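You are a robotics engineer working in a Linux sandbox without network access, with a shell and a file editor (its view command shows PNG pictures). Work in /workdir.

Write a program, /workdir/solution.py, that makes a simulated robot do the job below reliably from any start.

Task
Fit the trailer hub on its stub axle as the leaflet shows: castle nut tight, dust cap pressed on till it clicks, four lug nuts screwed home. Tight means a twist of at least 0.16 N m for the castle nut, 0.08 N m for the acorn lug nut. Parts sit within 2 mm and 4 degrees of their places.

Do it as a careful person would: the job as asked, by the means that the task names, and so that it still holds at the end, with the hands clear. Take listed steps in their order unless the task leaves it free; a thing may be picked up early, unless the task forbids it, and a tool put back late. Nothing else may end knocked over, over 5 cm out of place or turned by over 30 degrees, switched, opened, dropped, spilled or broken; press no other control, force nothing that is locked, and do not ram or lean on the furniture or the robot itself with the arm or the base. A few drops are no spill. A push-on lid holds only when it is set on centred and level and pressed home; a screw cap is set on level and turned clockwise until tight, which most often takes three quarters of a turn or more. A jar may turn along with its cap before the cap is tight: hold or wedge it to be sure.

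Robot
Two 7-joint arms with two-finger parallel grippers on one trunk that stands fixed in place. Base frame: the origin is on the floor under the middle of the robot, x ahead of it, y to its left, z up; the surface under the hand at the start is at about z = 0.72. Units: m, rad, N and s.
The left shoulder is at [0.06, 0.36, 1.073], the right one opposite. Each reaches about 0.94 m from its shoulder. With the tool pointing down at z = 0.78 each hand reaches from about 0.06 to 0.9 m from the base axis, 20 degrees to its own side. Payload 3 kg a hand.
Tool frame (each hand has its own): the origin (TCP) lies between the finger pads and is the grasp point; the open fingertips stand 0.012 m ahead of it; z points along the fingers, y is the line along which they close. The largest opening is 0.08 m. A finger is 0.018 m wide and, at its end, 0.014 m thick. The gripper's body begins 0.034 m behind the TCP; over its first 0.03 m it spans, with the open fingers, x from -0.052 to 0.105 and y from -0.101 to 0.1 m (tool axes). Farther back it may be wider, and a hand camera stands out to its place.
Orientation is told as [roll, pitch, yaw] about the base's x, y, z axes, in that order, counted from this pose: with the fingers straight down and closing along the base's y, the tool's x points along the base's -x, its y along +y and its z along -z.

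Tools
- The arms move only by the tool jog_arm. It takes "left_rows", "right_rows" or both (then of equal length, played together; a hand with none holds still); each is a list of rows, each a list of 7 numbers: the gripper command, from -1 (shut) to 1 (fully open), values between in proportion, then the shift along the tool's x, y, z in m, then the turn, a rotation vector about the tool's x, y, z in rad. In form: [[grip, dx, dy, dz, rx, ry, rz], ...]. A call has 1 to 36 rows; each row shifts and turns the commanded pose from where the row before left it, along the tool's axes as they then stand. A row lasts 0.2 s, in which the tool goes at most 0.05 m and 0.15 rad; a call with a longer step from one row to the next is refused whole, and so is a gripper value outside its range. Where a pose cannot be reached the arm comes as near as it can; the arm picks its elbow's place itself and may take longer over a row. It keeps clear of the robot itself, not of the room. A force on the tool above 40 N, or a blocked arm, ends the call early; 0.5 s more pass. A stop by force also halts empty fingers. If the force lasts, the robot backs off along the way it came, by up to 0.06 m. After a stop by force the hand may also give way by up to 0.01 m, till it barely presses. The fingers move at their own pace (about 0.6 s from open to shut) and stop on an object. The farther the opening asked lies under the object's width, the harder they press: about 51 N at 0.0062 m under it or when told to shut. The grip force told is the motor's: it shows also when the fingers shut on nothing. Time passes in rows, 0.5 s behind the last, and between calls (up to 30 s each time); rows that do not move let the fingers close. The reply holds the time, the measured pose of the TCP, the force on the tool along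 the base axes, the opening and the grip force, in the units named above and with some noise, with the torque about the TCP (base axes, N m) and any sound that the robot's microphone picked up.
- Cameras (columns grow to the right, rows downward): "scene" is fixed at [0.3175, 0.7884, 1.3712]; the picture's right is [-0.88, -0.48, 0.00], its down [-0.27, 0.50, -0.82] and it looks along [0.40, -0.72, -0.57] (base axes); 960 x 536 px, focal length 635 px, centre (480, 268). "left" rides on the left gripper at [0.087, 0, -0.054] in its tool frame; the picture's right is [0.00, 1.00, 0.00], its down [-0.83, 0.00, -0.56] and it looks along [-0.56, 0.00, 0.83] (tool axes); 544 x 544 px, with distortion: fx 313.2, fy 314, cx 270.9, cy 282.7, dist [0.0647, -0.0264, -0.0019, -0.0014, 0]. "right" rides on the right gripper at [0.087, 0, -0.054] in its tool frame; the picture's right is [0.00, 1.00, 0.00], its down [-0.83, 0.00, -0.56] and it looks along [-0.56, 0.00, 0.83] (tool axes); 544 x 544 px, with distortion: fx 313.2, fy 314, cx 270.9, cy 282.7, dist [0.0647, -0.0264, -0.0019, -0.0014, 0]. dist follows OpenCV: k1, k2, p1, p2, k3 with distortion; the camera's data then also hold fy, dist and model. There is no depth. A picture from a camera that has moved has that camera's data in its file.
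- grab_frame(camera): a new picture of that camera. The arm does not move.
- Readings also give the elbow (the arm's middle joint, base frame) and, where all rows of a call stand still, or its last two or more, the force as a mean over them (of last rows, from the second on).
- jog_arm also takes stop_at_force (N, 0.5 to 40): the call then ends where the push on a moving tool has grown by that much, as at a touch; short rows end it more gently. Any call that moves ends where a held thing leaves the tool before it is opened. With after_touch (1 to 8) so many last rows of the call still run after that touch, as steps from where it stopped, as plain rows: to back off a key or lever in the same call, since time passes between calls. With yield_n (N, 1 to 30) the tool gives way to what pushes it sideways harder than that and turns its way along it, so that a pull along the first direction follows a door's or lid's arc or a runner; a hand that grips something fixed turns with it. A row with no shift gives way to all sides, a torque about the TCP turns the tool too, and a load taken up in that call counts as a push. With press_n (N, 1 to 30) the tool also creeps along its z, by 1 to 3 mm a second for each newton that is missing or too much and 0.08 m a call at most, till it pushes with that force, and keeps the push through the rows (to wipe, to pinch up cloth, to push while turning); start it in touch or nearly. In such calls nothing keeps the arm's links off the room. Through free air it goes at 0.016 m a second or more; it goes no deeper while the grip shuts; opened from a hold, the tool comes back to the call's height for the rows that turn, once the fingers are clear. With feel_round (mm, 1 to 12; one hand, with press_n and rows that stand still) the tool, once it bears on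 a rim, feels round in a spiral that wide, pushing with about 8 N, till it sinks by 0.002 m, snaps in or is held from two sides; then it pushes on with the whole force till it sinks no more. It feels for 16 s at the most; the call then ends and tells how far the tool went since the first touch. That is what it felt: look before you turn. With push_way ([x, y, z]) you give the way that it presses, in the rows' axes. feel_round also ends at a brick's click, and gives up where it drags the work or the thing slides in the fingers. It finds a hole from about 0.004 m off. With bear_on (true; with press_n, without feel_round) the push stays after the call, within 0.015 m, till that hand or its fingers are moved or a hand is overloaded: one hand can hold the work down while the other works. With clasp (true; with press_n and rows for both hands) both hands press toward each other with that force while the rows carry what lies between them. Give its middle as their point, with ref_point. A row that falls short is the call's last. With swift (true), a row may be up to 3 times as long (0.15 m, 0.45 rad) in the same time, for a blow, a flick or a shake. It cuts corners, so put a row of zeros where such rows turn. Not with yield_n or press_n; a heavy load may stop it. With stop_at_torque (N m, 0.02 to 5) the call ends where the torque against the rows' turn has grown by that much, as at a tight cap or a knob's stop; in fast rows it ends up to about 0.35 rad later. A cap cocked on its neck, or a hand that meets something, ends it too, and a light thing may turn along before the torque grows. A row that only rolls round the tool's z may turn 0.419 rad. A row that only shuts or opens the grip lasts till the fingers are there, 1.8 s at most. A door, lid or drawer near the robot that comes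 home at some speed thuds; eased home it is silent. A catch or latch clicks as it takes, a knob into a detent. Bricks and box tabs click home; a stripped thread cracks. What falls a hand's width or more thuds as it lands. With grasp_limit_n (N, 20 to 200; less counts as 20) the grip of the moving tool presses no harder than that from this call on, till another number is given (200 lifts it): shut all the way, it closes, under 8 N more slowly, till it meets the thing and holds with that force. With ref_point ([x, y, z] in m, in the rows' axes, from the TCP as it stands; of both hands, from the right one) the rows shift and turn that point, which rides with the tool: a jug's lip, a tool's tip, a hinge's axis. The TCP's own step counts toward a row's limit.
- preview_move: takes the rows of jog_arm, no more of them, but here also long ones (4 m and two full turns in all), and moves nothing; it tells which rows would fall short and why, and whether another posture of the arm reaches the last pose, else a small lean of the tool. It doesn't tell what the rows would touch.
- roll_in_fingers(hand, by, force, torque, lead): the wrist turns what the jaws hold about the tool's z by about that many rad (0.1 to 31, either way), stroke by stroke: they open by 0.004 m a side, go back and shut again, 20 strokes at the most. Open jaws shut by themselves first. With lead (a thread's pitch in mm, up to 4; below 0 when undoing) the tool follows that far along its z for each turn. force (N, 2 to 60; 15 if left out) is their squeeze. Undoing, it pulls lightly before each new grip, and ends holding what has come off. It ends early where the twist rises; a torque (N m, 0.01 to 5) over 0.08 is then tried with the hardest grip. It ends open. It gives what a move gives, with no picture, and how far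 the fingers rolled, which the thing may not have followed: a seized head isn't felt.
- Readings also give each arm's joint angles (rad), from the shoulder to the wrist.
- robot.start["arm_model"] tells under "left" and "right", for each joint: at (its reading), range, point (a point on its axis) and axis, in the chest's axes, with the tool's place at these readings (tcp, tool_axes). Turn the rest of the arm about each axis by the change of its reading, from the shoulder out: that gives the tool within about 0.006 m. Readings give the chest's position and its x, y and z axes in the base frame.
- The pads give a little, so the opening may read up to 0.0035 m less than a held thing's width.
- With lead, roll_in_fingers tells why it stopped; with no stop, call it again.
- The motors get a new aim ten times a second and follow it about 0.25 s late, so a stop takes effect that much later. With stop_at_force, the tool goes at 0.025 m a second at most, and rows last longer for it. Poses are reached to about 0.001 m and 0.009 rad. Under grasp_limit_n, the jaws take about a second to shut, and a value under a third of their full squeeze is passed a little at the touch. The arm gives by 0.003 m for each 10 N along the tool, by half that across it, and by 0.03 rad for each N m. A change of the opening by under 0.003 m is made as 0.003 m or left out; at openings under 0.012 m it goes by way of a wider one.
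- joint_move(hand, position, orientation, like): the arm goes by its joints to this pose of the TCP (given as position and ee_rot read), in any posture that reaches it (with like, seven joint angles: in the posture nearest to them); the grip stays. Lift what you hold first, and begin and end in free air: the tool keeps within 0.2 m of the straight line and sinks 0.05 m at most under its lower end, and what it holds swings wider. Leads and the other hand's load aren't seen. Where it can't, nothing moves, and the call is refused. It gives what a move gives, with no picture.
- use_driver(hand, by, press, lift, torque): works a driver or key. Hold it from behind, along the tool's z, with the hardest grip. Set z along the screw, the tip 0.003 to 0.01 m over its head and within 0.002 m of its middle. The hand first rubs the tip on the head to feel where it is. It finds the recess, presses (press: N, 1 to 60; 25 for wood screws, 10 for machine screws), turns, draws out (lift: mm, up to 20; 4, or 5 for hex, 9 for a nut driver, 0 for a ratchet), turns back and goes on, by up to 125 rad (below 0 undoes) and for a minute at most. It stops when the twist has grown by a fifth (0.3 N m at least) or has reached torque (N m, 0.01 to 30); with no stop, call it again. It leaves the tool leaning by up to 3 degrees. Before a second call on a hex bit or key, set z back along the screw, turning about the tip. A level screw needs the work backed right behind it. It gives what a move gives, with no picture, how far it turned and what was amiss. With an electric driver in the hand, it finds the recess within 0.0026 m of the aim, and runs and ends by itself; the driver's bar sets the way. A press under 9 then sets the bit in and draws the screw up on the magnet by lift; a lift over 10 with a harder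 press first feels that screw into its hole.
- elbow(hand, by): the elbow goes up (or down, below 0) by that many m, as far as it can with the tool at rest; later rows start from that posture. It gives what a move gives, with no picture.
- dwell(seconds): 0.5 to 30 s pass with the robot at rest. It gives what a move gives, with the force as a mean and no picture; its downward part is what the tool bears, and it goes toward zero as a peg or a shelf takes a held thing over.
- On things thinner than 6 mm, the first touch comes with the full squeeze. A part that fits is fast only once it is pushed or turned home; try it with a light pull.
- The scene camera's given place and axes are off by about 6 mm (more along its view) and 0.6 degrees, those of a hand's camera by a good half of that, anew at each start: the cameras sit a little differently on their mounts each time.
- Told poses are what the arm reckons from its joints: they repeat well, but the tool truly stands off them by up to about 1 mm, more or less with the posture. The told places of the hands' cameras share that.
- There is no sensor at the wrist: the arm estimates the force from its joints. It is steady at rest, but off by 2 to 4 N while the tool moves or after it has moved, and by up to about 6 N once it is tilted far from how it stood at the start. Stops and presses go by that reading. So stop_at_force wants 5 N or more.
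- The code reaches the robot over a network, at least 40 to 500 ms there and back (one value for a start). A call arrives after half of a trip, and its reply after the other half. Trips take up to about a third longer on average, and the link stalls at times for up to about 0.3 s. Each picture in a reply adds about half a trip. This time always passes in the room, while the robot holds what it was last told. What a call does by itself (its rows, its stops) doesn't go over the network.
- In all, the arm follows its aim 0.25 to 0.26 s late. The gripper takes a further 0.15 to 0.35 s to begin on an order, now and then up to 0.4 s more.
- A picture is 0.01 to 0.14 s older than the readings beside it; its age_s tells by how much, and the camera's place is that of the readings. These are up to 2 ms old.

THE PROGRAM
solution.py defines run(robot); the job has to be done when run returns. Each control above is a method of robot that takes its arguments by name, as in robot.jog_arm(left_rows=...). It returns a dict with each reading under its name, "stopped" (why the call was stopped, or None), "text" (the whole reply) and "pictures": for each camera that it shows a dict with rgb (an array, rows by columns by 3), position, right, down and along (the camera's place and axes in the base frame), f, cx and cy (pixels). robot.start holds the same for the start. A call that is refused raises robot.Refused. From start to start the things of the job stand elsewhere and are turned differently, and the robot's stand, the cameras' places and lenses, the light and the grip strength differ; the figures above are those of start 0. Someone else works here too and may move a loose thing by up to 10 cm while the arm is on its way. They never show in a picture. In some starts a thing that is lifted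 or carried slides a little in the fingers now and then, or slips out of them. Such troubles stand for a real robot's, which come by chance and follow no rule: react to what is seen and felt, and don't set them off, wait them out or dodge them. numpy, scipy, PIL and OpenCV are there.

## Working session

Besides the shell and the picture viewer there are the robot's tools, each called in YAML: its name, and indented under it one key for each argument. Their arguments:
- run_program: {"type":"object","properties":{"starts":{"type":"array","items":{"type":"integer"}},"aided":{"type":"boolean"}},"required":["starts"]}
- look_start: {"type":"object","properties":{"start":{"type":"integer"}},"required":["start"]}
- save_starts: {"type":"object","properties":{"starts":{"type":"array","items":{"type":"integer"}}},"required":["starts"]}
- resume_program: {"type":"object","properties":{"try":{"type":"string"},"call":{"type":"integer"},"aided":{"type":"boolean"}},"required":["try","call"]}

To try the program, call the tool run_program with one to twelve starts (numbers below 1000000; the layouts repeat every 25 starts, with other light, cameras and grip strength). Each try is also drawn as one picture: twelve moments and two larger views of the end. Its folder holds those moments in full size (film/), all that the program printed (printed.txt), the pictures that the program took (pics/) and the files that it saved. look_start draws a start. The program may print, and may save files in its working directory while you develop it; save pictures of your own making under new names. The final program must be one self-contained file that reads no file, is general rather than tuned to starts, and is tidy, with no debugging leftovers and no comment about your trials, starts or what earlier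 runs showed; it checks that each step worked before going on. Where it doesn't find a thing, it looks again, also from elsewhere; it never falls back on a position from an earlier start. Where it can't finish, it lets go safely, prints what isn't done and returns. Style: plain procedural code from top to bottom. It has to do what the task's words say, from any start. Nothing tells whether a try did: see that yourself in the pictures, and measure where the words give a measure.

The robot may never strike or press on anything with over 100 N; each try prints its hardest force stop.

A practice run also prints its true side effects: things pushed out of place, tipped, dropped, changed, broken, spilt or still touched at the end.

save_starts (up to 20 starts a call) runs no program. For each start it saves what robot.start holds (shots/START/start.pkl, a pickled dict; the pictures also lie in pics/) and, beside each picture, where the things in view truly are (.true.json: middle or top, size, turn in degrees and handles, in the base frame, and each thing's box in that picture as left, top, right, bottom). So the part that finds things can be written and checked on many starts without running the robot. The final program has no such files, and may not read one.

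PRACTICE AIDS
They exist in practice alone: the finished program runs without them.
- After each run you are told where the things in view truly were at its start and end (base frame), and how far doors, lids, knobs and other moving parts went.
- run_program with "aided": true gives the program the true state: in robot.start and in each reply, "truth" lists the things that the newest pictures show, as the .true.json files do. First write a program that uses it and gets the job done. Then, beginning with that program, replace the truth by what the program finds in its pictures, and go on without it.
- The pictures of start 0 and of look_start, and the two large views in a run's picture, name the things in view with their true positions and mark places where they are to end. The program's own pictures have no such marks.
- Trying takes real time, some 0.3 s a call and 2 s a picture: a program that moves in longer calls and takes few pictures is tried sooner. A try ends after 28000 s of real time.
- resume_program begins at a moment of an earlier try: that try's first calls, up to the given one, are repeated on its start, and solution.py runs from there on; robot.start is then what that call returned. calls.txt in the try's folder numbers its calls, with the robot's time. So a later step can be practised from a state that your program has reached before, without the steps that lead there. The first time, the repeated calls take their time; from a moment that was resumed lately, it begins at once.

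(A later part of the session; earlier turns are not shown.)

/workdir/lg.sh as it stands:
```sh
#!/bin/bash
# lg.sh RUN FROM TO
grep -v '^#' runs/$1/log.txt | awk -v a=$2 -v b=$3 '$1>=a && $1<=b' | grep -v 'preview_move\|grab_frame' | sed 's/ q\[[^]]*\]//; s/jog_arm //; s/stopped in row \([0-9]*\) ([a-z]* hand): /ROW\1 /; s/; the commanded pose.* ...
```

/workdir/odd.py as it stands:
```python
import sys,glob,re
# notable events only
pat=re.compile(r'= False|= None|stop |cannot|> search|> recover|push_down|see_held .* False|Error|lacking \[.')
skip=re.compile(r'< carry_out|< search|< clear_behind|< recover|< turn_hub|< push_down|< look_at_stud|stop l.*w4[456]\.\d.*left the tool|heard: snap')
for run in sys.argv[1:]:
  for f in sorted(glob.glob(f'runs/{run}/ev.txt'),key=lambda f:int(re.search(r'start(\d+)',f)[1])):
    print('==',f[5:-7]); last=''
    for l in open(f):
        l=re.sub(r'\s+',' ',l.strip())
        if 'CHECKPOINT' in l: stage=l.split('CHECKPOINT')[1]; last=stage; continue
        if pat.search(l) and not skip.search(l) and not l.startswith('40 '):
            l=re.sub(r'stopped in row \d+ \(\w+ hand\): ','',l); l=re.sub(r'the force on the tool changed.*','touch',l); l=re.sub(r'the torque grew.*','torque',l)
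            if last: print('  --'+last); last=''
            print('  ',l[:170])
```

```bash
cd /workdir; sed -n '/CHECKPOINT seal/,$p' runs/024_start112/ev.txt | cut -c1-230 | head -70
```

```text
87 104s CHECKPOINT seal
87 104s > fit_on_axle  seal
87 104s   > fetch  seal
87 104s     > carry_out  plan[seal (-105.2,165.1,11.0) L m=True c=0.02]
87 104s       > inspect  L seal(-105.2,165.1,11.0) tilt0 dir114 TRUE d(0.2,-0.1,0.0) y-90 t0
96 120s         close seal fit[(-105.1,164.9,11.1) tilt0 dir70 sh0.56 sc1300] 3 views  TRUE d(0.1,0.1,-0.1) y-90 t0
96 120s       < inspect  = seal(-105.1,164.9,11.0) tilt0 dir67 TRUE d(0.1,0.1,0.0) y-90 t0 
96 120s     < carry_out  = False 
96 120s     > carry_out  plan[seal (-105.1,164.9,11.0) L m=True c=0.01]
96 120s       > pick_up  L seal(-105.1,164.9,11.0) tilt0 dir67 TRUE d(0.1,0.1,0.0) y-90 t0 [grasp[(-105.1,164.9,14.0) pitch0 o66 c0.01] x6]
102 131s         stop l (-105.4,164.7,52.6) goal (-105.1,164.9,54.0) F [-0.7  1.5  0.5] w44.1 stopped in row 2 (left hand): the held thing left the tool;  
103 131s         see_held seal True was (0.4,0.0,3.1) up-0 fit (0.4,-0.0,8.4) up-5 sh 0.22 0.23 0.23 0.22 0.23 0.05 0.25 sc170 w44.1  TRUE in hand (-0.0,0.5,7.6) t0
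104 133s       < pick_up  = True 
104 133s     < carry_out  = True 
104 133s   < fetch  = True 
104 133s   > put_on_axle  L
107 136s       see_held seal False was (0.4,0.0,8.4) up-5 fit (-1.1,0.0,3.5) up33 sh 0.04 0.01 -0.00 0.01 0.01 0.14 -0.03 sc34 w47.3  TRUE in hand (93.3,165.1,147.7) t0
107 136s     < bring_over  L (0.0,0.0,141.0) 0.0000 = False 
107 136s   < put_on_axle  = False 
107 136s   > recover  L
108 136s     see_held seal False was (0.4,0.0,8.4) up-5 fit (-1.0,-0.0,4.7) up30 sh 0.04 0.04 0.00 0.01 0.04 0.07 0.01 sc-24 w47.3  TRUE in hand (93.3,165.1,147.7) t0
109 136s     see_held seal False was (0.4,0.0,8.4) up-5 fit (0.4,0.0,7.5) up21 sh 0.04 -0.00 -0.00 0.01 0.05 0.06 -0.00 sc-38 w47.3  TRUE in hand (93.3,165.1,147.7) t0
111 141s     > search  (1.2,-0.3,149.5) []
123 154s       found seal(-105.5,166.2,11.0) tilt0 dir24 TRUE d(0.5,-1.2,0.0) y-90 t0
123 154s       lacking [] 4 views
123 154s     < search  = None 
123 154s   < recover  = None 
123 154s   > fetch  seal
123 154s     > carry_out  plan[seal (-105.5,166.2,11.0) L m=True c=0.02]
123 154s       > inspect  L seal(-105.5,166.2,11.0) tilt0 dir24 TRUE d(0.5,-1.2,0.0) y-90 t0
132 167s         close seal fit[(-105.1,164.7,11.1) tilt0 dir170 sh0.51 sc1121] 3 views  TRUE d(0.1,0.3,-0.1) y-90 t0
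132 167s       < inspect  = seal(-105.1,164.7,11.0) tilt0 dir167 TRUE d(0.1,0.3,0.0) y-90 t0 
132 167s     < carry_out  = False 
132 167s     > carry_out  plan[seal (-105.1,164.7,11.0) L m=True c=0.04]
132 167s       > pick_up  L seal(-105.1,164.7,11.0) tilt0 dir167 TRUE d(0.1,0.3,0.0) y-90 t0 [grasp[(-105.1,164.7,14.0) pitch0 o66 c0.04] x6]
138 179s         stop l (-106.1,164.6,53.2) goal (-105.1,164.7,54.0) F [ 0.6  1.7 -0.3] w37.2 stopped in row 2 (left hand): the held thing left the tool;  
139 179s         see_held seal False was (-0.5,0.0,3.3) up-0 fit (-0.0,-0.0,3.6) up25 sh 0.01 0.01 0.01 0.01 0.01 0.01 0.00 sc-65 w37.2  TRUE in hand (-0.1,-4.6,39.2) t12
139 179s       < pick_up  = False 
139 179s       > recover  L
140 179s         see_held seal False was (-0.5,0.0,3.3) up-0 fit (-0.2,-0.0,1.6) up31 sh -0.00 0.01 0.01 0.01 0.01 0.02 0.00 sc-59 w37.2  TRUE in hand (-0.4,-5.9,40.2) t19
141 179s         see_held seal False was (-0.5,0.0,3.3) up-0 fit (-0.8,-0.0,2.0) up31 sh 0.01 0.01 0.01 0.01 0.01 0.02 -0.00 sc-61 w37.2  TRUE in hand (-0.4,-5.9,40.2) t19
143 185s         > search  (-106.1,164.6,53.2) []
155 201s           found seal(-2.7,2.1,11.8) tilt8 dir121 TRUE d(-108.3,158.9,1.2) y-89 t19
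155 201s           lacking [] 4 views
155 201s         < search  = None 
155 201s       < recover  = None 
155 201s     < carry_out  = False 
155 201s     > carry_out  plan[seal (-2.7,2.1,11.8) L m=None c=inf]
155 201s       > inspect  L seal(-2.7,2.1,11.8) tilt8 dir121 TRUE d(-108.3,158.9,1.2) y-89 t19
164 216s         close seal fit[(-1.6,-0.6,11.1) tilt17 dir124 sh0.09 sc-17] 3 views  TRUE d(-109.4,161.6,1.9) y-89 t19
164 216s       < inspect  = None 
164 216s       > search  (-2.7,2.1,11.8) []
176 236s         lacking ['seal'] 4 views
176 236s       < search  = None 
176 236s     < carry_out  = False 
176 236s     > search  None []
222 308s       lacking ['seal'] 14 views
222 308s     < search  = None cpu4
222 308s     > search  None []
268 382s       found seal(-2.1,1.9,13.3) tilt12 dir155 TRUE d(-108.9,159.1,-0.3) y-89 t19
268 382s       lacking [] 14 views
268 382s     < search  = None cpu4
268 382s     > carry_out  plan[seal (-2.1,1.9,13.3) L m=None c=inf]
268 382s       > inspect  L seal(-2.1,1.9,13.3) tilt12 dir155 TRUE d(-108.9,159.1,-0.3) y-89 t19
277 397s         close seal fit[(-0.8,2.7,10.8) tilt4 dir100 sh0.08 sc-51] 3 views  TRUE d(-110.2,158.3,2.2) y-89 t19
277 397s       < inspect  = None 
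277 397s       > search  (-2.1,1.9,13.3) []
289 414s         lacking ['seal'] 4 views
289 414s       < search  = None 
289 414s     < carry_out  = False 
```

```bash
cd /workdir; grep -n '"seal"' runs/018_start1/solution.py | head -20; for r in runs/017_* runs/018_* runs/024_*; do echo "== $r"; sed -n '/CHECKPOINT seal/,/CHECKPOINT inner/p' $r/ev.txt | grep -E "see_held|stop |push_down L|> push_down|> recover" | sed 's/stopped in row.*//; s/  */ /g; s/ sh .* sc/ sc/' | cut -c1-170 | head -8; done
```

```text
33:PEGS = {"seal": (-105, 165), "inner bearing": (-105, 245), "outer bearing": (-105, -165), "washer": (-105, -245)}
53:             ("seal", 50, 3, 10.5, 7, 33, 15, 20, 0.22),
509:    "seal": make_shape([SEAL]),
636:RESTS = {"seal": [UPRIGHT], "washer": [UPRIGHT], "hub": spun(UPRIGHT, 90, 10),
783:    if kind in ("seal", "washer") and axes[2, 2] < 0:
931:                spin = 0 if kind == "seal" else yaws[best] - askew[best]
955:    shape = SQUEEZED_SEAL if held.kind == "seal" else SHAPES[held.kind]
969:    if arm.held.kind == "seal":
978:            return arm.held.kind == "seal" or still_holds(arm)
1015:    set_fingers(arm, 45.5 * MM if kind == "seal" else 0, grasp_limit_n=part.force)
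1018:    if kind != "seal" and not still_holds(arm):
== runs/017_start1
98 176s see_held seal True was (-1.1,-0.0,3.2) up-0 fit (-1.4,0.2,8.0) up2 sc303 w45.7 TRUE in hand (-1.5,0.3,6.1) t1
100 177s see_held seal True was (-1.1,0.0,7.8) up2 fit (-1.4,0.3,7.5) up2 sc279 w45.7 TRUE in hand (-0.7,-0.3,6.2) t3
== runs/017_start13
116 179s stop l (-104.8,165.5,32.3) goal (-105.7,165.2,54.0) F [-2.2 1.6 -1.7] w45.6 
117 179s see_held seal True was (0.8,-0.0,3.1) up-0 fit (0.8,-0.2,7.0) up2 sc289 w45.6 TRUE in hand (0.5,0.3,5.3) t3
120 183s see_held seal True was (1.3,-0.0,6.6) up3 fit (0.2,0.1,7.4) up2 sc250 w45.6 TRUE in hand (0.2,0.0,5.2) t4
== runs/017_start5
96 149s stop l (-106.1,165.0,31.3) goal (-104.9,165.4,54.0) F [ 1. 1.5 -0.8] w44.3 
97 149s see_held seal True was (-0.6,0.0,3.2) up-0 fit (-1.2,0.9,6.4) up2 sc325 w44.3 TRUE in hand (-0.8,0.7,5.3) t2
100 154s see_held seal True was (-1.2,0.0,6.4) up2 fit (-1.3,0.4,6.8) up2 sc300 w44.3 TRUE in hand (-0.5,-0.1,5.4) t3
== runs/017_start7
96 137s stop l (-104.8,164.6,32.9) goal (-105.3,165.0,54.0) F [ 0.6 -1.1 -0.1] w44.5 
97 137s see_held seal True was (0.9,-0.0,2.9) up0 fit (-1.8,0.4,8.2) up1 sc330 w44.5 TRUE in hand (1.4,0.5,5.9) t2
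100 141s see_held seal True was (-1.3,0.0,7.8) up2 fit (-1.7,0.2,7.8) up2 sc261 w44.8 TRUE in hand (0.4,0.3,5.5) t2
== runs/018_start1
148 260s stop l (-106.2,164.6,32.1) goal (-105.9,164.9,54.0) F [ 0.1 1.3 -0.8] w45.3 
149 260s see_held seal True was (-0.4,0.0,2.8) up0 fit (-1.2,-0.2,5.6) up2 sc346 w45.3 TRUE in hand (0.2,0.4,5.1) t1
152 266s see_held seal True was (-1.1,-0.0,5.5) up2 fit (-2.1,0.0,5.1) up2 sc284 w45.4 TRUE in hand (-0.2,0.3,4.8) t3
== runs/018_start11
102 190s stop l (-105.4,165.5,31.5) goal (-105.1,165.1,54.0) F [-0.9 -1.8 0.1] w44.7 
103 190s see_held seal True was (-0.5,0.0,2.5) up0 fit (-0.8,0.1,6.2) up3 sc331 w44.7 TRUE in hand (0.1,0.6,5.5) t2
106 196s see_held seal True was (-0.8,0.0,6.2) up3 fit (-1.7,0.3,6.2) up2 sc265 w44.7 TRUE in hand (-1.1,0.3,5.5) t3
== runs/018_start13
133 200s stop l (-105.8,164.4,32.0) goal (-105.4,165.3,54.0) F [0.1 1.2 0.4] w45.6 
134 200s see_held seal True was (-0.2,0.0,2.8) up-0 fit (0.3,0.5,5.2) up2 sc287 w45.6 TRUE in hand (-0.9,0.3,6.0) t0
137 204s see_held seal True was (0.6,0.0,5.0) up3 fit (0.4,0.3,9.3) up3 sc238 w45.3 TRUE in hand (-0.1,-0.1,10.2) t3
139 205s see_held seal True was (0.5,0.0,9.3) up3 fit (0.3,0.3,9.4) up3 sc229 w45.3 TRUE in hand (-0.4,-0.4,10.2) t3
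== runs/018_start22
102 193s stop l (-104.7,164.4,47.9) goal (-105.0,165.1,54.0) F [0.4 0.9 0.1] w43.0 
103 193s see_held seal False was (-0.6,0.0,2.2) up0 fit (-1.2,-0.0,1.1) up28 sc-76 w43.0 TRUE in hand (0.6,-0.2,36.9) t0
103 193s > recover L
104 193s see_held seal False was (-0.6,0.0,2.2) up0 fit (-1.4,-0.0,0.1) up29 sc-71 w43.0 TRUE in hand (0.6,-0.2,36.9) t0
105 193s see_held seal False was (-0.6,0.0,2.2) up0 fit (-1.4,-0.0,0.7) up27 sc-75 w43.0 TRUE in hand (0.6,-0.2,36.9) t0
134 240s stop l (-105.2,165.3,48.0) goal (-105.1,165.1,54.0) F [1.3 0.6 0.1] w45.1 
135 240s see_held seal False was (-0.5,0.0,3.1) up0 fit (-1.8,0.1,1.9) up29 sc-76 w45.1 TRUE in hand (-0.5,-0.2,37.0) t0
135 240s > recover L
== runs/018_start3
115 198s stop l (-104.9,165.4,31.7) goal (-105.0,165.0,54.0) F [-1.8 -0.4 -1.2] w45.2 
116 198s see_held seal True was (-0.4,-0.0,2.4) up0 fit (-1.1,-0.3,5.7) up2 sc361 w45.2 TRUE in hand (-0.2,-0.4,5.7) t0
119 203s see_held seal True was (-1.1,-0.0,5.7) up2 fit (-1.4,-0.3,9.9) up3 sc317 w45.2 TRUE in hand (-0.4,-0.8,9.3) t2
121 204s see_held seal True was (-1.4,-0.0,9.9) up3 fit (-1.3,-0.3,9.1) up3 sc337 w45.2 TRUE in hand (-0.1,-0.9,8.5) t2
== runs/018_start5
170 271s stop l (-104.4,165.8,30.5) goal (-104.9,165.1,54.0) F [ 2.3 0.4 -0.6] w44.3 
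171 271s see_held seal True was (-0.3,-0.0,2.4) up0 fit (-0.2,0.7,6.9) up3 sc332 w44.3 TRUE in hand (0.6,-0.3,6.5) t2
174 276s see_held seal True was (-0.1,0.0,6.8) up3 fit (-0.8,0.7,6.9) up2 sc295 w44.3 TRUE in hand (0.0,1.1,6.8) t3
== runs/018_start7
102 147s stop l (-105.6,165.6,32.0) goal (-105.4,165.1,54.0) F [ 0.1 -0.4 -1.8] w45.2 
103 147s see_held seal True was (-0.9,-0.0,3.0) up-0 fit (-1.4,0.3,5.1) up2 sc306 w45.2 TRUE in hand (-0.8,0.1,5.0) t0
106 152s see_held seal True was (-1.4,0.0,5.1) up2 fit (-2.0,0.1,7.5) up2 sc269 w45.2 TRUE in hand (-1.3,-0.3,7.3) t2
108 153s see_held seal True was (-1.7,0.0,7.2) up2 fit (-1.5,0.3,7.0) up2 sc258 w45.2 TRUE in hand (-1.4,-0.2,7.3) t2
== runs/018_start9
102 169s stop l (-104.7,165.4,32.0) goal (-105.4,165.2,54.0) F [-1.8 -3.9 -1. ] w45.5 
103 169s see_held seal True was (0.2,-0.0,3.2) up-0 fit (2.2,0.1,4.9) up3 sc296 w45.5 TRUE in hand (0.7,0.3,6.0) t0
106 174s see_held seal True was (2.2,0.0,4.9) up3 fit (0.8,0.5,8.7) up3 sc236 w45.4 TRUE in hand (-0.6,0.5,10.4) t3
108 176s see_held seal True was (0.8,0.0,8.7) up3 fit (0.5,-0.0,8.4) up3 sc232 w45.4 TRUE in hand (-0.2,-0.5,9.1) t3
== runs/024_start100
== runs/024_start102
221 372s stop l (-105.3,165.5,52.6) goal (-105.1,165.3,54.0) F [-1.2 1.4 -0.5] w45.3 
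222 372s see_held seal True was (-0.2,-0.0,3.1) up0 fit (-10.4,-0.0,12.2) up-9 sc228 w45.3 TRUE in hand (-0.6,0.1,4.6) t1
226 378s see_held seal True was (-10.4,-0.0,12.2) up-9 fit (-9.8,-0.0,12.5) up-6 sc196 w45.3 TRUE in hand (-0.1,-0.3,5.7) t9
231 385s stop l (-8.1,0.2,125.3) goal (-8.3,-0.0,119.8) F [0.5 2.1 0.6] w49.0 
245 406s > push_down L seal -1.5708
248 416s stop l (0.4,-0.3,117.0) goal (0.0,0.0,98.0) F [0.2 0.5 4. ] w28.2 
261 431s > push_down L seal 0.0000
264 439s stop l (1.1,0.3,145.6) goal (0.0,0.0,98.0) F [-0.3 1.8 2.7] w27.9 
== runs/024_start104
== runs/024_start106
122 189s stop l (-104.8,165.6,53.3) goal (-105.1,166.0,54.0) F [ 0.7 -0.4 -1.2] w37.0 
123 189s see_held seal False was (0.0,0.0,2.8) up-0 fit (-5.2,0.0,3.9) up0 sc-71 w37.0 TRUE in hand (-0.5,0.9,40.3) t7
123 189s > recover L
124 189s see_held seal False was (0.0,0.0,2.8) up-0 fit (0.0,-0.0,0.9) up11 sc-67 w37.0 TRUE in hand (-0.1,-0.5,42.3) t0
125 189s see_held seal False was (0.0,0.0,2.8) up-0 fit (-4.3,0.0,4.0) up-2 sc-63 w37.0 TRUE in hand (-0.1,-0.5,42.3) t0
154 239s stop l (-105.5,166.1,51.5) goal (-105.4,166.2,54.0) F [ 0.7 0.4 -0.9] w44.6 
155 239s see_held seal True was (-0.0,-0.0,2.6) up-0 fit (0.8,-0.0,5.9) up-1 sc113 w44.6 TRUE in hand (-0.9,-0.7,5.5) t0
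159 244s see_held seal True was (-0.0,-0.0,6.5) up-0 fit (-7.8,0.0,11.5) up-2 sc176 w44.6 TRUE in hand (0.0,-0.0,7.4) t1
== runs/024_start108
== runs/024_start110
== runs/024_start112
102 131s stop l (-105.4,164.7,52.6) goal (-105.1,164.9,54.0) F [-0.7 1.5 0.5] w44.1 
103 131s see_held seal True was (0.4,0.0,3.1) up-0 fit (0.4,-0.0,8.4) up-5 sc170 w44.1 TRUE in hand (-0.0,0.5,7.6) t0
107 136s see_held seal False was (0.4,0.0,8.4) up-5 fit (-1.1,0.0,3.5) up33 sc34 w47.3 TRUE in hand (93.3,165.1,147.7) t0
107 136s > recover L
108 136s see_held seal False was (0.4,0.0,8.4) up-5 fit (-1.0,-0.0,4.7) up30 sc-24 w47.3 TRUE in hand (93.3,165.1,147.7) t0
109 136s see_held seal False was (0.4,0.0,8.4) up-5 fit (0.4,0.0,7.5) up21 sc-38 w47.3 TRUE in hand (93.3,165.1,147.7) t0
138 179s stop l (-106.1,164.6,53.2) goal (-105.1,164.7,54.0) F [ 0.6 1.7 -0.3] w37.2 
139 179s see_held seal False was (-0.5,0.0,3.3) up-0 fit (-0.0,-0.0,3.6) up25 sc-65 w37.2 TRUE in hand (-0.1,-4.6,39.2) t12
== runs/024_start114
== runs/024_start116
362 700s see_held seal True was (-0.7,0.0,3.2) up0 fit (-3.3,0.0,13.0) up-1 sc219 w46.2 TRUE in hand (-0.9,0.2,11.8) t0
364 702s see_held seal False was (-0.7,-0.0,11.4) up0 fit (0.8,0.0,14.4) up38 sc8 w46.2 TRUE in hand (-0.9,-0.5,115.9) t9
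364 702s > recover L
365 702s see_held seal False was (-0.7,-0.0,11.4) up0 fit (1.1,0.0,14.3) up38 sc10 w46.2 TRUE in hand (-0.9,-0.5,119.9) t0
366 702s see_held seal False was (-0.7,-0.0,11.4) up0 fit (1.2,-0.0,14.1) up38 sc9 w46.2 TRUE in hand (-0.9,-0.5,119.9) t0
== runs/024_start118
== runs/024_start120
== runs/024_start124
122 208s stop l (-105.7,165.0,52.0) goal (-105.1,165.1,54.0) F [ 1.2 0.1 -0.1] w44.9 
123 208s see_held seal True was (0.0,0.0,2.9) up-0 fit (-5.8,0.0,10.9) up-6 sc203 w44.9 TRUE in hand (-0.6,0.4,6.0) t0
127 214s see_held seal True was (-5.8,0.0,10.9) up-6 fit (-6.8,0.0,14.8) up-4 sc215 w44.9 TRUE in hand (0.2,1.2,9.7) t6
129 216s see_held seal True was (-6.2,-0.0,14.4) up-6 fit (-7.3,0.0,14.7) up-4 sc230 w44.9 TRUE in hand (-0.0,0.7,9.1) t6
135 226s stop l (-3.0,-0.1,116.1) goal (-4.6,0.0,94.5) F [ 4.2 -0.4 1. ] w47.8 
149 250s > push_down L seal -1.5708
```

```bash
cd /workdir; for r in runs/019_* runs/020_* runs/021_* runs/022_*; do echo "== $r"; cat $r/printed.txt | cut -c1-260 | head -40; done; ./lg.sh 024_start106 118 123 250;  ./lg.sh 024_start112 98 107 250; ./lg.sh 024_start116 357 364 250
```

```text
== runs/019_start22
slow grip z0.3 w49.2 g 16.7 seal z 0.744 inhand [ 0.  -0.4  2.1] t 1 
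   up z3.7 w49.2 g 24.2 seal z 0.745 inhand [-0.6 -0.   4.5] t 2 
   up z8.0 w36.7 g 6.1 seal z 0.747 inhand [ 0.5 -0.3  6.8] t 4 LEFT
   up z11.5 w44.6 g 0.2 seal z 0.748 inhand [0.1 0.1 9.3] t 6 LEFT
   top z39.6 w44.9 g 0.9 seal z 0.776 inhand [-0.3  0.1  9.4] t 6 
twist grip z-0.6 w49.2 g 16.2 seal z 0.743 inhand [ 0.4 -0.5  2.2] t 0 
   up z5.4 w44.6 g 1.3 seal z 0.747 inhand [-1.6 -0.7  4.2] t 3 LEFT
   top z39.4 w44.6 g 1.5 seal z 0.781 inhand [-0.7  0.   4.2] t 3 
twist grip z0.2 w49.2 g 16.9 seal z 0.743 inhand [-0.9 -1.   3. ] t 0 
   up z5.6 w44.6 g 2.2 seal z 0.746 inhand [ 0.1 -0.6  5.4] t 5 LEFT
   top z39.6 w44.4 g 1.1 seal z 0.778 inhand [ 0.3 -0.1  7.4] t 3 
light grip z0.4 w49.2 g 4.7 seal z 0.744 inhand [-0.2  0.1  2.2] t 1 
   up z4.1 w49.0 g 2.2 seal z 0.745 inhand [ 0.4 -0.1  4.9] t 2 LEFT
   up z7.1 w48.5 g 0.8 seal z 0.746 inhand [-0.   0.2  6.9] t 3 LEFT
   up z11.1 w48.5 g 1.0 seal z 0.747 inhand [0.1 0.1 9.9] t 4 LEFT
   top z39.5 w48.5 g 0.0 seal z 0.743 inhand [ 0.3  0.2 42.3] t 0 
light grip z-0.2 w49.9 g 0.0 seal z 0.743 inhand [ 0.1 -0.1  2.6] t 0 
   up z3.5 w49.9 g 0.0 seal z 0.743 inhand [0.1 0.3 6.3] t 0 
   up z6.9 w49.9 g 0.4 seal z 0.743 inhand [0.2 0.1 9.7] t 0 
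   up z11.0 w49.9 g 0.0 seal z 0.743 inhand [ 0.2  0.4 13.8] t 0 
   top z39.1 w49.9 g 0.0 seal z 0.743 inhand [ 0.6  0.2 41.9] t 0 
asnow grip z-0.8 w49.0 g 17.3 seal z 0.743 inhand [-0.2  0.1  2. ] t 0 
   top z23.6 w44.4 g 1.1 seal z 0.763 inhand [-0.6 -0.4  6.4] t 3 LEFT
   top z39.5 w44.6 g 1.4 seal z 0.779 inhand [ 0.1 -0.7  6.3] t 3 
twist grip z0.1 w48.7 g 17.0 seal z 0.743 inhand [-0.5 -0.2  2.9] t 1 
   up z5.7 w39.4 g 19.5 seal z 0.744 inhand [-13.9  -0.3   7.6] t 22 LEFT
   top z22.4 w45.4 g 0.0 seal z 0.744 inhand [-11.4  -0.1  24.2] t 22 LEFT
   top z39.9 w45.4 g 0.1 seal z 0.744 inhand [-10.9  -0.5  41.7] t 22 
twist42 grip z2.7 w47.8 g 16.6 seal z 0.745 inhand [-5.9  0.2  3.5] t 19 
   up z7.0 w43.9 g 58.8 seal z 0.747 inhand [-6.8 -0.5  5.8] t 16 LEFT
   top z37.2 w41.0 g 1.2 seal z 0.772 inhand [-5.9  0.1 11. ] t 16 LEFT
== runs/020_start22

47 60 z-0.1 w49.2 g 16.6 hand [-0.7 -0.4  2.7] t 0  | up z3.4 w47.5 g 6.5 hand [-0.6 -0.4  4.2] t 2 LEFT | top z40.0 w46.3 g 0.5 hand [-0.2 -0.3  6.8] t 3  | 
46 60 z0.1 w49.0 g 27.9 hand [-0.6 -0.8  2.9] t 0  | up z2.9 w45.1 g 4.4 hand [-0.6 -0.1  3.7] t 0 LEFT | top z39.4 w44.4 g 0.9 hand [-0.3 -0.8  6.2] t 1  | 
47 0 z-0.4 w49.2 g 16.6 hand [-1.3  0.2  2.4] t 0  | top z38.8 w46.6 g 0.7 hand [-1.4 -0.9  4.6] t 1  | 
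45.5 0 z-0.1 w49.0 g 28.1 hand [-0.6 -0.9  2.7] t 0  | top z39.4 w44.2 g 1.5 hand [-0.8  0.2  3.2] t 2  | 
47 90 z-0.6 w49.2 g 17.3 hand [-0.3 -0.4  2.2] t 0  | up z1.9 w48.2 g 11.6 hand [ 0.8 -0.6  2.7] t 1 LEFT | top z39.6 w46.3 g 0.6 hand [-0.1 -0.1  4.4] t 2  | 
46 90 z-0.3 w48.7 g 27.1 hand [-0.6  0.3  2.5] t 0  | up z3.4 w45.4 g 9.2 hand [-0.7  0.2  4.2] t 1 LEFT | top z39.5 w45.1 g 1.1 hand [-0.7  0.1  6.3] t 2  | 
47.5 60 z0.0 w49.2 g 12.4 hand [-0.7 -0.1  1.8] t 1  | up z4.2 w47.5 g 2.2 hand [0.6 0.1 4. ] t 4 LEFT | top z39.8 w47.3 g 0.4 hand [ 0.2 -0.   5.6] t 6  | 
45 60 z0.1 w48.7 g 32.6 hand [-1.4 -0.1  2.9] t 0  | up z7.6 w35.8 g 4.2 hand [-1.8 -0.8  7.4] t 8 LEFT | top z39.5 w44.2 g 0.2 hand [-0.9  0.2 42.3] t 0  | 
47 40 z-0.4 w48.0 g 12.0 hand [-0.9 -0.1  2.4] t 0  | up z3.7 w46.3 g 1.5 hand [-0.9 -0.4  4.5] t 3 LEFT | top z39.3 w46.3 g 1.2 hand [-0.3 -0.3  8.1] t 3  | 
46 40 z0.2 w48.0 g 16.6 hand [0.6 0.2 3. ] t 1  | up z5.5 w45.1 g 1.0 hand [-0.5 -0.2  4.3] t 4 LEFT | top z40.3 w45.1 g 0.7 hand [-0.1 -0.4  7.1] t 5  | 
47 60 z0.5 w48.5 g 11.8 hand [-3.5 -0.   0.3] t 10  | 
== runs/021_start1
tilted
(47, 8) g10 w47 +2.8 t2L | g10 w47 +4.1 t3L
(47, 20) g10 w47 +5.2 t3 | g10 w47 +3.5 t2L
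(46, 20) g14 w46 +5.0 t0 | g13 w46 +3.7 t1
(47, 40) g9 w47 +39.8 t0L | g8 w47 +38.4 t6L
(48, 20) g8 w48 +3.3 t2L
(46, 40) g15 w46 +5.3 t2L
== runs/021_start22
(47, 8) g17 w47 +6.5 t0L | g16 w47 +7.2 t0L | g16 w46 +3.0 t2L
(47, 20) g16 w47 +4.1 t0L | g16 w46 +5.3 t0L | g16 w47 +5.4 t0L
(46, 20) g27 w44 +4.9 t0L | g27 w44 +5.5 t0L | g27 w44 +3.6 t0L
(47, 40) g16 w47 +5.3 t1L | g17 w46 +4.6 t1L | g16 w46 +5.7 t0L
(48, 20) g16 w58 +40.4 t0L | g22 w58 +40.4 t0L | g12 w47 +7.9 t0L
(46, 40) g28 w44 +39.6 t0L | g27 w44 +3.9 t0L | g28 w44 +2.9 t1L
== runs/021_start5
(47, 8) g15 w46 +5.1 t4L | g15 w46 +5.1 t0L | g15 w46 +4.1 t1L
(47, 20) g15 w46 +3.9 t0L | g15 w46 +5.2 t0L | g15 w46 +5.3 t1L
(46, 20) g24 w45 +2.8 t1L | g25 w44 +4.2 t1L | g23 w45 +3.7 t0L
(47, 40) g15 w46 +5.2 t1L | g15 w46 +3.6 t1L | g15 w46 +2.8 t1L
(48, 20) g20 w47 +6.0 t1L | g10 w48 +5.4 t0L | g11 w47 +4.0 t1L
(46, 40) g24 w44 +3.7 t0L | g24 w44 +4.0 t0L | g25 w44 +3.7 t2L
== runs/021_start9
(47, 8) g12 w47 +4.2 t0L | g15 w47 +4.8 t0L | g10 w47 +39.0 t0L
(47, 20) g16 w47 +5.2 t0L | g14 w47 +4.1 t0L | g14 w47 +4.5 t0L
(46, 20) g20 w45 +1.4 t1L | g17 w46 +3.1 t0L | g16 w48 +5.7 t0L
(47, 40) g15 w46 +4.8 t6L | g12 w47 +5.0 t0L | g12 w47 +2.9 t0L
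(48, 20) g7 w48 +5.3 t0 | g8 w48 +3.3 t0 | g7 w48 +3.7 t0
(46, 40) g21 w46 +3.9 t0L | g20 w45 +4.1 t1L | g16 w46 +2.1 t1L
== runs/022_start1
z 1.44 [0. 0. 0.] [0. 0. 0.]
z 1.44 [0. 0. 0.] [0. 0. 0.]
z 2.16 [-0.01  0.01  4.2 ] [0. 0. 0.]
z 2.16 [0.09 0.01 2.9 ] [0. 0. 0.]
z 5.04 [-0.11  0.01  3.9 ] [0. 0. 0.]
z 5.04 [0.19 0.01 3.  ] [0. 0. 0.]
z 5.76 [-0.01  0.01  7.3 ] [0. 0. 0.]
z 5.76 [ 0.09 -0.09  7.  ] [0. 0. 0.]
rz 0.0014 [0. 0. 0.] [0. 0. 0.]
rz 0.0014 [0. 0. 0.] [0. 0. 0.]
rz 0.0144 [-0.   0.   0.4] [-0.     0.     0.008]
rz 0.0144 [0. 0. 0.] [-0.     0.     0.018]
rz 0.0216 [0. 0. 0.] [-0.001  0.     0.017]
rz 0.0216 [0. 0. 0.] [0.001 0.    0.018]
rz 0.0504 [-0.   0.   0.1] [-0.0001  0.0001  0.05  ]
rz 0.0504 [ 0.01  0.1  -0.  ] [-0.0001 -0.0009  0.052 ]
plain [ 0.3 -1.3 -0.4] [-0.0009  0.0036  0.0019]
plain [0.6 0.2 1.3] [-0.0029 -0.0004 -0.0016]
plain [0.2 0.7 1.8] [-0.0009 -0.0014 -0.005 ]
plain [ 0.1 -0.3  3.5] [-0.0019 -0.0004  0.0019]
plain [ 0.6 -0.1  5. ]
rounded [ 0.5 -0.6 -0.4] [ 0.0031 -0.0014  0.0002]
rounded [ 0.  -0.6  0.1] [0.0001 0.0016 0.0002]
rounded [ 0.2 -0.2 -0.5] [-0.0074 -0.0004  0.0028]
rounded [-0.2  0.3 -1.1] [-0.0029 -0.0004 -0.0016]
rounded [-0.2 -0.1 -0. ]
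118 183.8 l n=15  p[0.66,0.3356,0.7859] r[0.005,0.0,-0.546] F[1.4,-1.3,-0.2] T[0.04,0.13,0.24] w0.066 g0.1  
120 187.0 l n=4 {'force': 7} p[0.6596,0.3356,0.7456] r[0.005,0.0,-0.545] F[0.3,-0.4,0.8] T[-0.08,-0.04,0.26] w0.066 g0.1  
121 188.4 l n=1 {'lim': 200} p[0.6596,0.3356,0.7458] r[0.005,0.0,-0.545] F[0.2,-0.1,0.5] T[-0.12,-0.03,0.25] w0.0492 g25.0  
122 189.7 l n=2  p[0.66,0.3354,0.7853] r[-0.002,0.0,-0.545] F[0.7,-0.4,-1.2] T[-0.05,0.04,0.13] w0.037 g4.6 ROW2 the held thing left the tool
98 125.4 l n=15  p[0.6601,0.2855,0.7861] r[-0.002,0.0,-0.902] F[-0.4,2.4,2.0] T[-0.2,0.01,0.04] w0.066 g0.1  
100 128.4 l n=5 {'force': 7} p[0.6594,0.2844,0.7465] r[-0.002,0.0,-0.9] F[0.4,0.8,0.7] T[-0.01,0.0,0.08] w0.066 g0.1  
101 130.1 l n=1 {'lim': 200} p[0.6594,0.2845,0.7461] r[-0.002,0.0,-0.9] F[0.4,0.5,0.9] T[0.01,-0.02,0.09] w0.0484 g19.6  
102 131.3 l n=2  p[0.6596,0.2852,0.7846] r[-0.002,0.0,-0.9] F[-0.7,1.5,0.5] T[-0.16,-0.07,0.03] w0.0441 g1.4 ROW2 the held thing left the tool
104 133.2 l n=1  p[0.6603,0.2854,0.7858] r[0.0,-0.001,-0.9] F[0.0,1.7,0.7] T[-0.2,-0.03,0.0] w0.0473 g0.0  
106 136.7 l n=12  p[0.7662,0.1202,0.8815] r[0.005,0.084,0.005] F[1.7,1.0,1.6] T[-0.1,0.13,-0.01] w0.0473 g0.0  
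357 693.0 l n=4 {'force': 7} p[0.6595,0.286,0.7463] r[0.0,0.002,-0.761] F[0.6,1.4,0.1] T[-0.13,0.12,0.25] w0.066 g0.0  
358 694.6 l n=1 {'lim': 200} p[0.6594,0.2861,0.7462] r[-0.002,0.004,-0.759] F[0.6,1.5,-0.2] T[-0.13,0.12,0.25] w0.048 g8.3  
359 696.0 l n=2  p[0.6598,0.2859,0.7853] r[-0.002,0.004,-0.761] F[0.6,1.2,-0.5] T[-0.23,0.15,0.07] w0.0464 g1.6  
361 700.2 l n=12  p[0.7645,0.1205,0.8758] r[0.004,0.002,0.004] F[0.4,1.6,-0.5] T[-0.24,-0.15,0.16] w0.0462 g0.7  
363 702.5 l n=1  p[0.7645,0.1208,0.8849] r[0.004,0.0,0.004] F[0.6,2.5,-1.9] T[-0.4,0.02,0.1] w0.0462 g0.5  
```

```bash
cd /workdir; python odd.py 024_start106 | grep -v "torque\| touch" | cut -c1-150 | head -90
```

```text
== 024_start106
   86 102s lacking [] 26 views
  -- seal
   122 189s stop l (-104.8,165.6,53.3) goal (-105.1,166.0,54.0) F [ 0.7 -0.4 -1.2] w37.0 the held thing left the tool;
   123 189s see_held seal False was (0.0,0.0,2.8) up-0 fit (-5.2,0.0,3.9) up0 sh 0.03 0.03 0.03 0.03 0.03 0.02 0.02 sc-71 w37.0 TRUE in hand (-0.5,0.9
   123 189s < pick_up = False
   123 189s > recover L
   124 189s see_held seal False was (0.0,0.0,2.8) up-0 fit (0.0,-0.0,0.9) up11 sh 0.03 0.03 0.03 0.03 0.03 0.03 0.02 sc-67 w37.0 TRUE in hand (-0.1,-0
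   125 189s see_held seal False was (0.0,0.0,2.8) up-0 fit (-4.3,0.0,4.0) up-2 sh 0.03 0.03 0.03 0.03 0.04 0.03 0.03 sc-63 w37.0 TRUE in hand (-0.1,-0
   127 194s > search (-104.8,165.6,53.3) []
   139 215s lacking [] 4 views
   181 277s < is_seated seal = False
   181 277s > push_down L seal -1.5708
  -- inner bearing
   207 329s stop l (-105.7,246.5,55.3) goal (-105.3,246.0,55.0) F [ 1. 0.2 -0.5] w33.7 the held thing left the tool;
   207 329s < pick_up = False
   207 329s > recover L
   209 332s > search (-105.7,246.5,55.3) []
   221 345s lacking [] 4 views
  -- hub
  -- outer bearing
   302 477s stop l (-105.9,-164.4,65.1) goal (-105.4,-164.6,65.0) F [ 1.6 -1.2 -1.5] w33.0 the held thing left the tool;
   302 477s < pick_up = False
   302 477s > recover L
   304 480s > search (-105.9,-164.4,65.1) []
   316 496s lacking [] 4 views
   353 556s < is_seated outer bearing = False
   353 556s > push_down L outer bearing -1.5708
  -- castle nut
  -- dust cap
   506 869s < bring_over L (0.0,0.0,155.5) 0.0000 = False
   506 869s < put_on_axle = False
   506 869s > recover L
   508 872s > search (1.0,-0.1,160.6) []
   520 885s lacking ['dust cap'] 4 views
   530 918s < press_cap_home = False
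   540 937s < press_cap_home = False
   550 955s < press_cap_home = False
   550 955s < bring_home = False
   550 955s > search None []
   596 1020s lacking [] 14 views
   613 1073s stop l (-22.7,-157.7,173.7) goal (-0.5,0.0,162.0) F [ 0. -0.9 0.7] w41.3 the held thing left the tool; ['heard: thud']
   613 1073s < bring_over L (0.0,0.0,155.5) 0.0000 = False
   613 1073s < put_on_axle = False
   613 1073s > recover L
   615 1076s > search (-22.7,-157.7,173.7) []
   627 1090s lacking [] 4 views
   636 1107s < inspect = None
   636 1107s > search (-25.2,-178.5,17.5) []
   648 1123s lacking [] 4 views
  -- lugs
   1011 1924s stop l (-155.8,-69.6,63.2) goal (-39.7,39.7,105.4) F [ 1.5 0. -1.9] w0.0 the held thing left the tool;
   1011 1924s < bring_over L (-35.9,35.9,105.5) -0.7854 = False
   1011 1924s < set_nut_on_stud = False
   1011 1924s > recover L
   1013 1927s > search (-155.8,-69.6,63.2) []
   1025 1943s lacking [] 4 views
   1200 2320s stop l (-96.1,-34.9,141.2) goal (-39.6,39.5,105.0) F [-0.4 -1.3 -0.6] w2.0 the held thing left the tool; ['heard: thud']
   1200 2320s < bring_over L (-36.0,35.9,105.5) -0.7837 = False
   1200 2320s < set_nut_on_stud = False
   1200 2320s > recover L
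   1201 2321s stop l (-96.0,-34.9,141.1) goal (-96.1,-34.9,141.2) F [-0.2 -1.2 -1.7] w30.0 ['heard: thud, thud']
   1202 2323s > search (-96.1,-34.9,141.2) []
   1214 2341s lacking [] 4 views
   1232 2376s < inspect = None
   1232 2376s > search (40.7,-79.7,14.3) []
   1244 2395s lacking ['lug nut'] 4 views
   1244 2395s > search None []
   1290 2466s lacking [] 14 views
   1299 2486s < inspect = None
   1299 2486s > search (-177.4,360.2,6.2) []
   1311 2500s lacking ['lug nut'] 4 views
   1311 2500s > search None []
   1357 2571s lacking ['lug nut'] 14 views
   1357 2571s > search None []
   1403 2646s lacking [] 14 views
   1412 2671s < inspect = None
   1412 2671s > search (138.9,352.8,22.5) []
   1424 2691s lacking ['lug nut'] 4 views
   1424 2691s > search None []
   1470 2755s lacking [] 14 views
   1479 2778s < inspect = None
   1479 2778s > search (-177.9,350.5,10.7) []
   1491 2793s lacking ['lug nut'] 4 views
   1491 2793s < fetch = False cpu62
```

```bash
cd /workdir; python odd.py 024_start116 | grep -v "torque\| touch" | cut -c1-130 | awk '{k=$3$4$5; if (k==p) {n++} else {if(n) print "   ... x"n; n=0; print}; p=k}' | head -70
```

```text
   ... x1
   86 120s lacking [] 26 views
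   95 136s < inspect = None
   95 136s > search None []
   141 215s lacking [] 14 views
   150 251s < inspect = None
   150 251s > search None []
   196 335s lacking ['lug nut'] 14 views
   196 335s > search None []
   242 437s lacking ['lug nut'] 14 views
   242 437s > search None []
   288 527s lacking [] 14 views
   297 561s < inspect = None
   297 561s > search None []
   343 643s lacking [] 14 views
  -- seal
   364 702s see_held seal False was (-0.7,-0.0,11.4) up0 fit (0.8,0.0,14.4) up38 sh 0.02 0.02 0.04 0.04 0.03 0.12 -0.00 sc8 w46.2 
   364 702s < bring_over L (0.0,0.0,141.0) 0.0000 = False
   364 702s < put_on_axle = False
   364 702s > recover L
   365 702s see_held seal False was (-0.7,-0.0,11.4) up0 fit (1.1,0.0,14.3) up38 sh 0.02 0.04 0.02 0.04 0.05 0.13 0.03 sc10 w46.2 
   ... x1
   368 709s > search (-0.9,0.1,152.9) []
   380 729s lacking ['seal'] 4 views
  -- castle nut
  -- dust cap
  -- lugs
   791 1623s < inspect = None
   791 1623s > search (-138.4,-109.8,10.5) []
   805 1651s lacking [] 4 views
   1097 2415s < pick_up = False
   1097 2415s > recover L
   1111 2443s < pick_up = False
   1111 2443s > recover L
   1125 2471s < pick_up = False
   1125 2471s > recover L
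   1139 2501s < pick_up = False
   1139 2501s > recover L
   1153 2529s < pick_up = False
   1153 2529s > recover L
   1167 2557s < pick_up = False
   1167 2557s > recover L
   1181 2586s < pick_up = False
   1181 2586s > recover L
   1195 2615s < pick_up = False
   1195 2615s > recover L
   1209 2643s < pick_up = False
   1209 2643s > recover L
   1223 2672s < pick_up = False
   1223 2672s > recover L
   1237 2700s < pick_up = False
   1237 2700s > recover L
   1251 2728s < pick_up = False
   1251 2728s > recover L
   1251 2728s < fetch = False cpu29
```

```bash
cd /workdir; awk '$1>=1075 && $1<=1111' runs/024_start116/ev.txt | cut -c1-220; ./lg.sh 024_start116 1085 1100 230; grep -E "^(109[0-9]|108[5-9]) preview" runs/024_start116/log.txt | cut -c1-330; echo; awk '$1>=86 && $1<=343' runs/024_start116/ev.txt | grep -E "found|close" | cut -c1-170
```

```text
1083 2383s   upright hub fit[(0.7,-0.1,68.7) tilt1 dir-152 sh0.14 sc335] yaw0 3 views  TRUE d(0.3,0.1,0.3) y-180 t1
1083 2383s   upright lug nut fit[(-36.5,34.3,79.2) tilt2 dir-138 sh0.11 sc15] yaw47 3 views  TRUE d(1.5,-70.3,-1.2) y136 t1
1083 2383s < look_at_stud  = [2.3550 None] 
1083 2383s > fetch  lug nut
1083 2383s   > carry_out  plan[lug nut (130.9,131.7,10.2) L m=False c=4.36]
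1083 2383s     > inspect  L lug nut(130.9,131.7,10.2) tilt90 dir-140 TRUE d(0.1,-0.7,-0.2) y-50 t90
1092 2400s       close lug nut fit[(132.0,131.8,9.9) tilt90 dir-139 sh0.32 sc343] 3 views  TRUE d(-1.0,-0.8,0.1) y-50 t90
1092 2400s     < inspect  = lug nut(132.2,131.6,9.9) tilt90 dir-139 TRUE d(-1.2,-0.6,0.1) y-50 t90 
1092 2400s   < carry_out  = False 
1092 2400s   > carry_out  plan[lug nut (132.2,131.6,9.9) L m=False c=4.76]
1092 2400s     > pick_up  L lug nut(132.2,131.6,9.9) tilt90 dir-139 TRUE d(-1.2,-0.6,0.1) y-50 t90 [grasp[(126.3,130.5,19.9) pitch45 o47 c3.56] x3]
1096 2414s       stop l (126.7,130.6,34.1) goal (126.3,130.5,19.9) F [2.2 1.2 0. ] w48.0 stopped in row 4 (left hand): the force on the tool changed  
1097 2415s     < pick_up  = False 
1097 2415s     > recover  L
1097 2415s     < recover  = None 
1097 2415s   < carry_out  = False 
1097 2415s   > carry_out  plan[lug nut (132.2,131.6,9.9) L m=False c=4.87]
1097 2415s     > inspect  L lug nut(132.2,131.6,9.9) tilt90 dir-139 TRUE d(-1.2,-0.6,0.1) y-50 t90
1106 2429s       close lug nut fit[(132.3,131.7,9.9) tilt90 dir-139 sh0.30 sc319] 3 views  TRUE d(-1.3,-0.7,0.1) y-50 t90
1106 2429s     < inspect  = lug nut(132.3,131.7,9.9) tilt90 dir-139 TRUE d(-1.3,-0.7,0.1) y-50 t90 
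1106 2429s   < carry_out  = False 
1106 2429s   > carry_out  plan[lug nut (132.3,131.7,9.9) L m=False c=5.00]
1106 2429s     > pick_up  L lug nut(132.3,131.7,9.9) tilt90 dir-139 TRUE d(-1.3,-0.7,0.1) y-50 t90 [grasp[(126.4,130.5,19.9) pitch45 o35 c3.80] grasp[(126.4,130.5,19.9) pitch45 o39 c3.80]]
1110 2442s       stop l (126.6,130.7,33.2) goal (126.4,130.5,19.9) F [ 2.6  3.2 -0.1] w35.9 stopped in row 5 (left hand): the force on the tool changed  
1111 2443s     < pick_up  = False 
1111 2443s     > recover  L
1111 2443s     < recover  = None 
1111 2443s   < carry_out  = False 
1111 2443s   > carry_out  plan[lug nut (132.3,131.7,9.9) L m=False c=5.06]
1111 2443s     > inspect  L lug nut(132.3,131.7,9.9) tilt90 dir-139 TRUE d(-1.3,-0.7,0.1) y-50 t90
1085 2389.4 l n=9  p[0.8608,0.2397,0.7959] r[0.0,0.525,-2.793] F[1.2,0.8,-2.0] T[0.19,0.21,-0.05] w0.0801 g0.1  
1088 2396.5 l n=23  p[0.8856,0.2563,0.8067] r[0.002,-0.262,-0.345] F[1.4,0.2,-2.6] T[0.03,0.16,0.0] w0.0801 g0.0  
1091 2400.2 l n=7  p[0.886,0.2485,0.8062] r[0.0,-0.256,0.351] F[1.0,0.6,-1.9] T[0.12,0.16,-0.03] w0.0801 g0.1  
1094 2410.5 l n=32  p[0.8922,0.2512,0.7919] r[-0.003,0.787,-2.962] F[2.4,1.8,-0.9] T[0.05,0.22,0.06] w0.048 g0.1  
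1096 2414.1 l n=4 {'force': 7} p[0.8921,0.2513,0.7661] r[0.005,0.78,-2.953] F[2.2,1.2,0.0] T[0.02,0.37,-0.01] w0.048 g0.1 ROW4 touch
1097 2415.5 l n=2  p[0.8915,0.2511,0.7907] r[0.0,0.784,-2.959] F[1.4,1.1,-3.6] T[0.11,0.07,0.07] w0.048 g0.1  
1099 2418.8 l n=5  p[0.8616,0.2398,0.7949] r[0.0,0.524,-2.796] F[3.2,1.4,-2.0] T[0.18,0.29,0.18] w0.0801 g0.1  
1087 preview_move  every row is in reach
1090 preview_move  every row is in reach
1093 preview_move  every row is in reach
1098 preview_move  every row is in reach

86 120s   found seal(-105.2,164.9,11.0) tilt0 dir163 TRUE d(0.2,0.1,0.0) y-90 t0
86 120s   found inner bearing(-105.5,245.2,15.0) tilt0 dir-98 TRUE d(0.5,-0.2,0.0) y-90 t0
86 120s   found outer bearing(-105.2,-165.0,15.0) tilt0 dir-17 TRUE d(0.2,0.0,0.0) y-90 t180
86 120s   found washer(-104.8,-244.6,9.5) tilt0 dir-38 TRUE d(-0.2,-0.4,-0.5) y-90 t0
86 120s   found hub(20.4,311.1,38.0) tilt0 dir124 TRUE d(0.6,-0.1,-0.0) y62 t0
86 120s   found dust cap(-176.0,-177.7,17.5) tilt0 dir135 TRUE d(0.0,-0.3,0.5) y-102 t0
86 120s   found castle nut(72.2,-317.0,3.7) tilt180 dir24 TRUE d(-0.2,0.0,3.3) y51 t0
86 120s   found lug nut(-138.4,-109.8,10.5) tilt90 dir-62 TRUE d(0.4,-0.2,-0.5) y28 t90
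86 120s   found lug nut(1.0,-116.1,10.5) tilt90 dir-177 TRUE d(-0.0,0.1,-0.5) y-87 t90
86 120s   found lug nut(-134.4,36.1,10.5) tilt90 dir-41 TRUE d(-0.6,0.9,-0.5) y49 t90
86 120s   found lug nut(140.4,353.8,23.6) tilt90 dir-97 TRUE d(-9.4,-221.8,-13.6) y-50 t90
95 136s   close lug nut fit[(137.9,353.0,23.0) tilt86 dir-93 sh0.09 sc-14] 3 views  TRUE d(-6.9,-221.0,-13.0) y-50 t90
141 215s   found lug nut(-167.5,355.8,4.2) tilt76 dir4 TRUE d(32.5,-318.8,5.8) y49 t90
150 251s   close lug nut fit[(-176.4,359.5,1.4) tilt73 dir-95 sh0.10 sc-7] 3 views  TRUE d(41.4,-322.5,8.6) y49 t90
288 527s   found lug nut(134.2,356.2,16.0) tilt90 dir-91 TRUE d(-3.2,-224.2,-6.0) y-50 t90
297 561s   close lug nut fit[(136.8,355.4,16.5) tilt95 dir-85 sh0.09 sc-13] 3 views  TRUE d(-5.8,-223.4,-6.5) y-50 t90
343 643s   found lug nut(130.9,131.7,10.2) tilt90 dir-140 TRUE d(0.1,0.3,-0.2) y-50 t90
```

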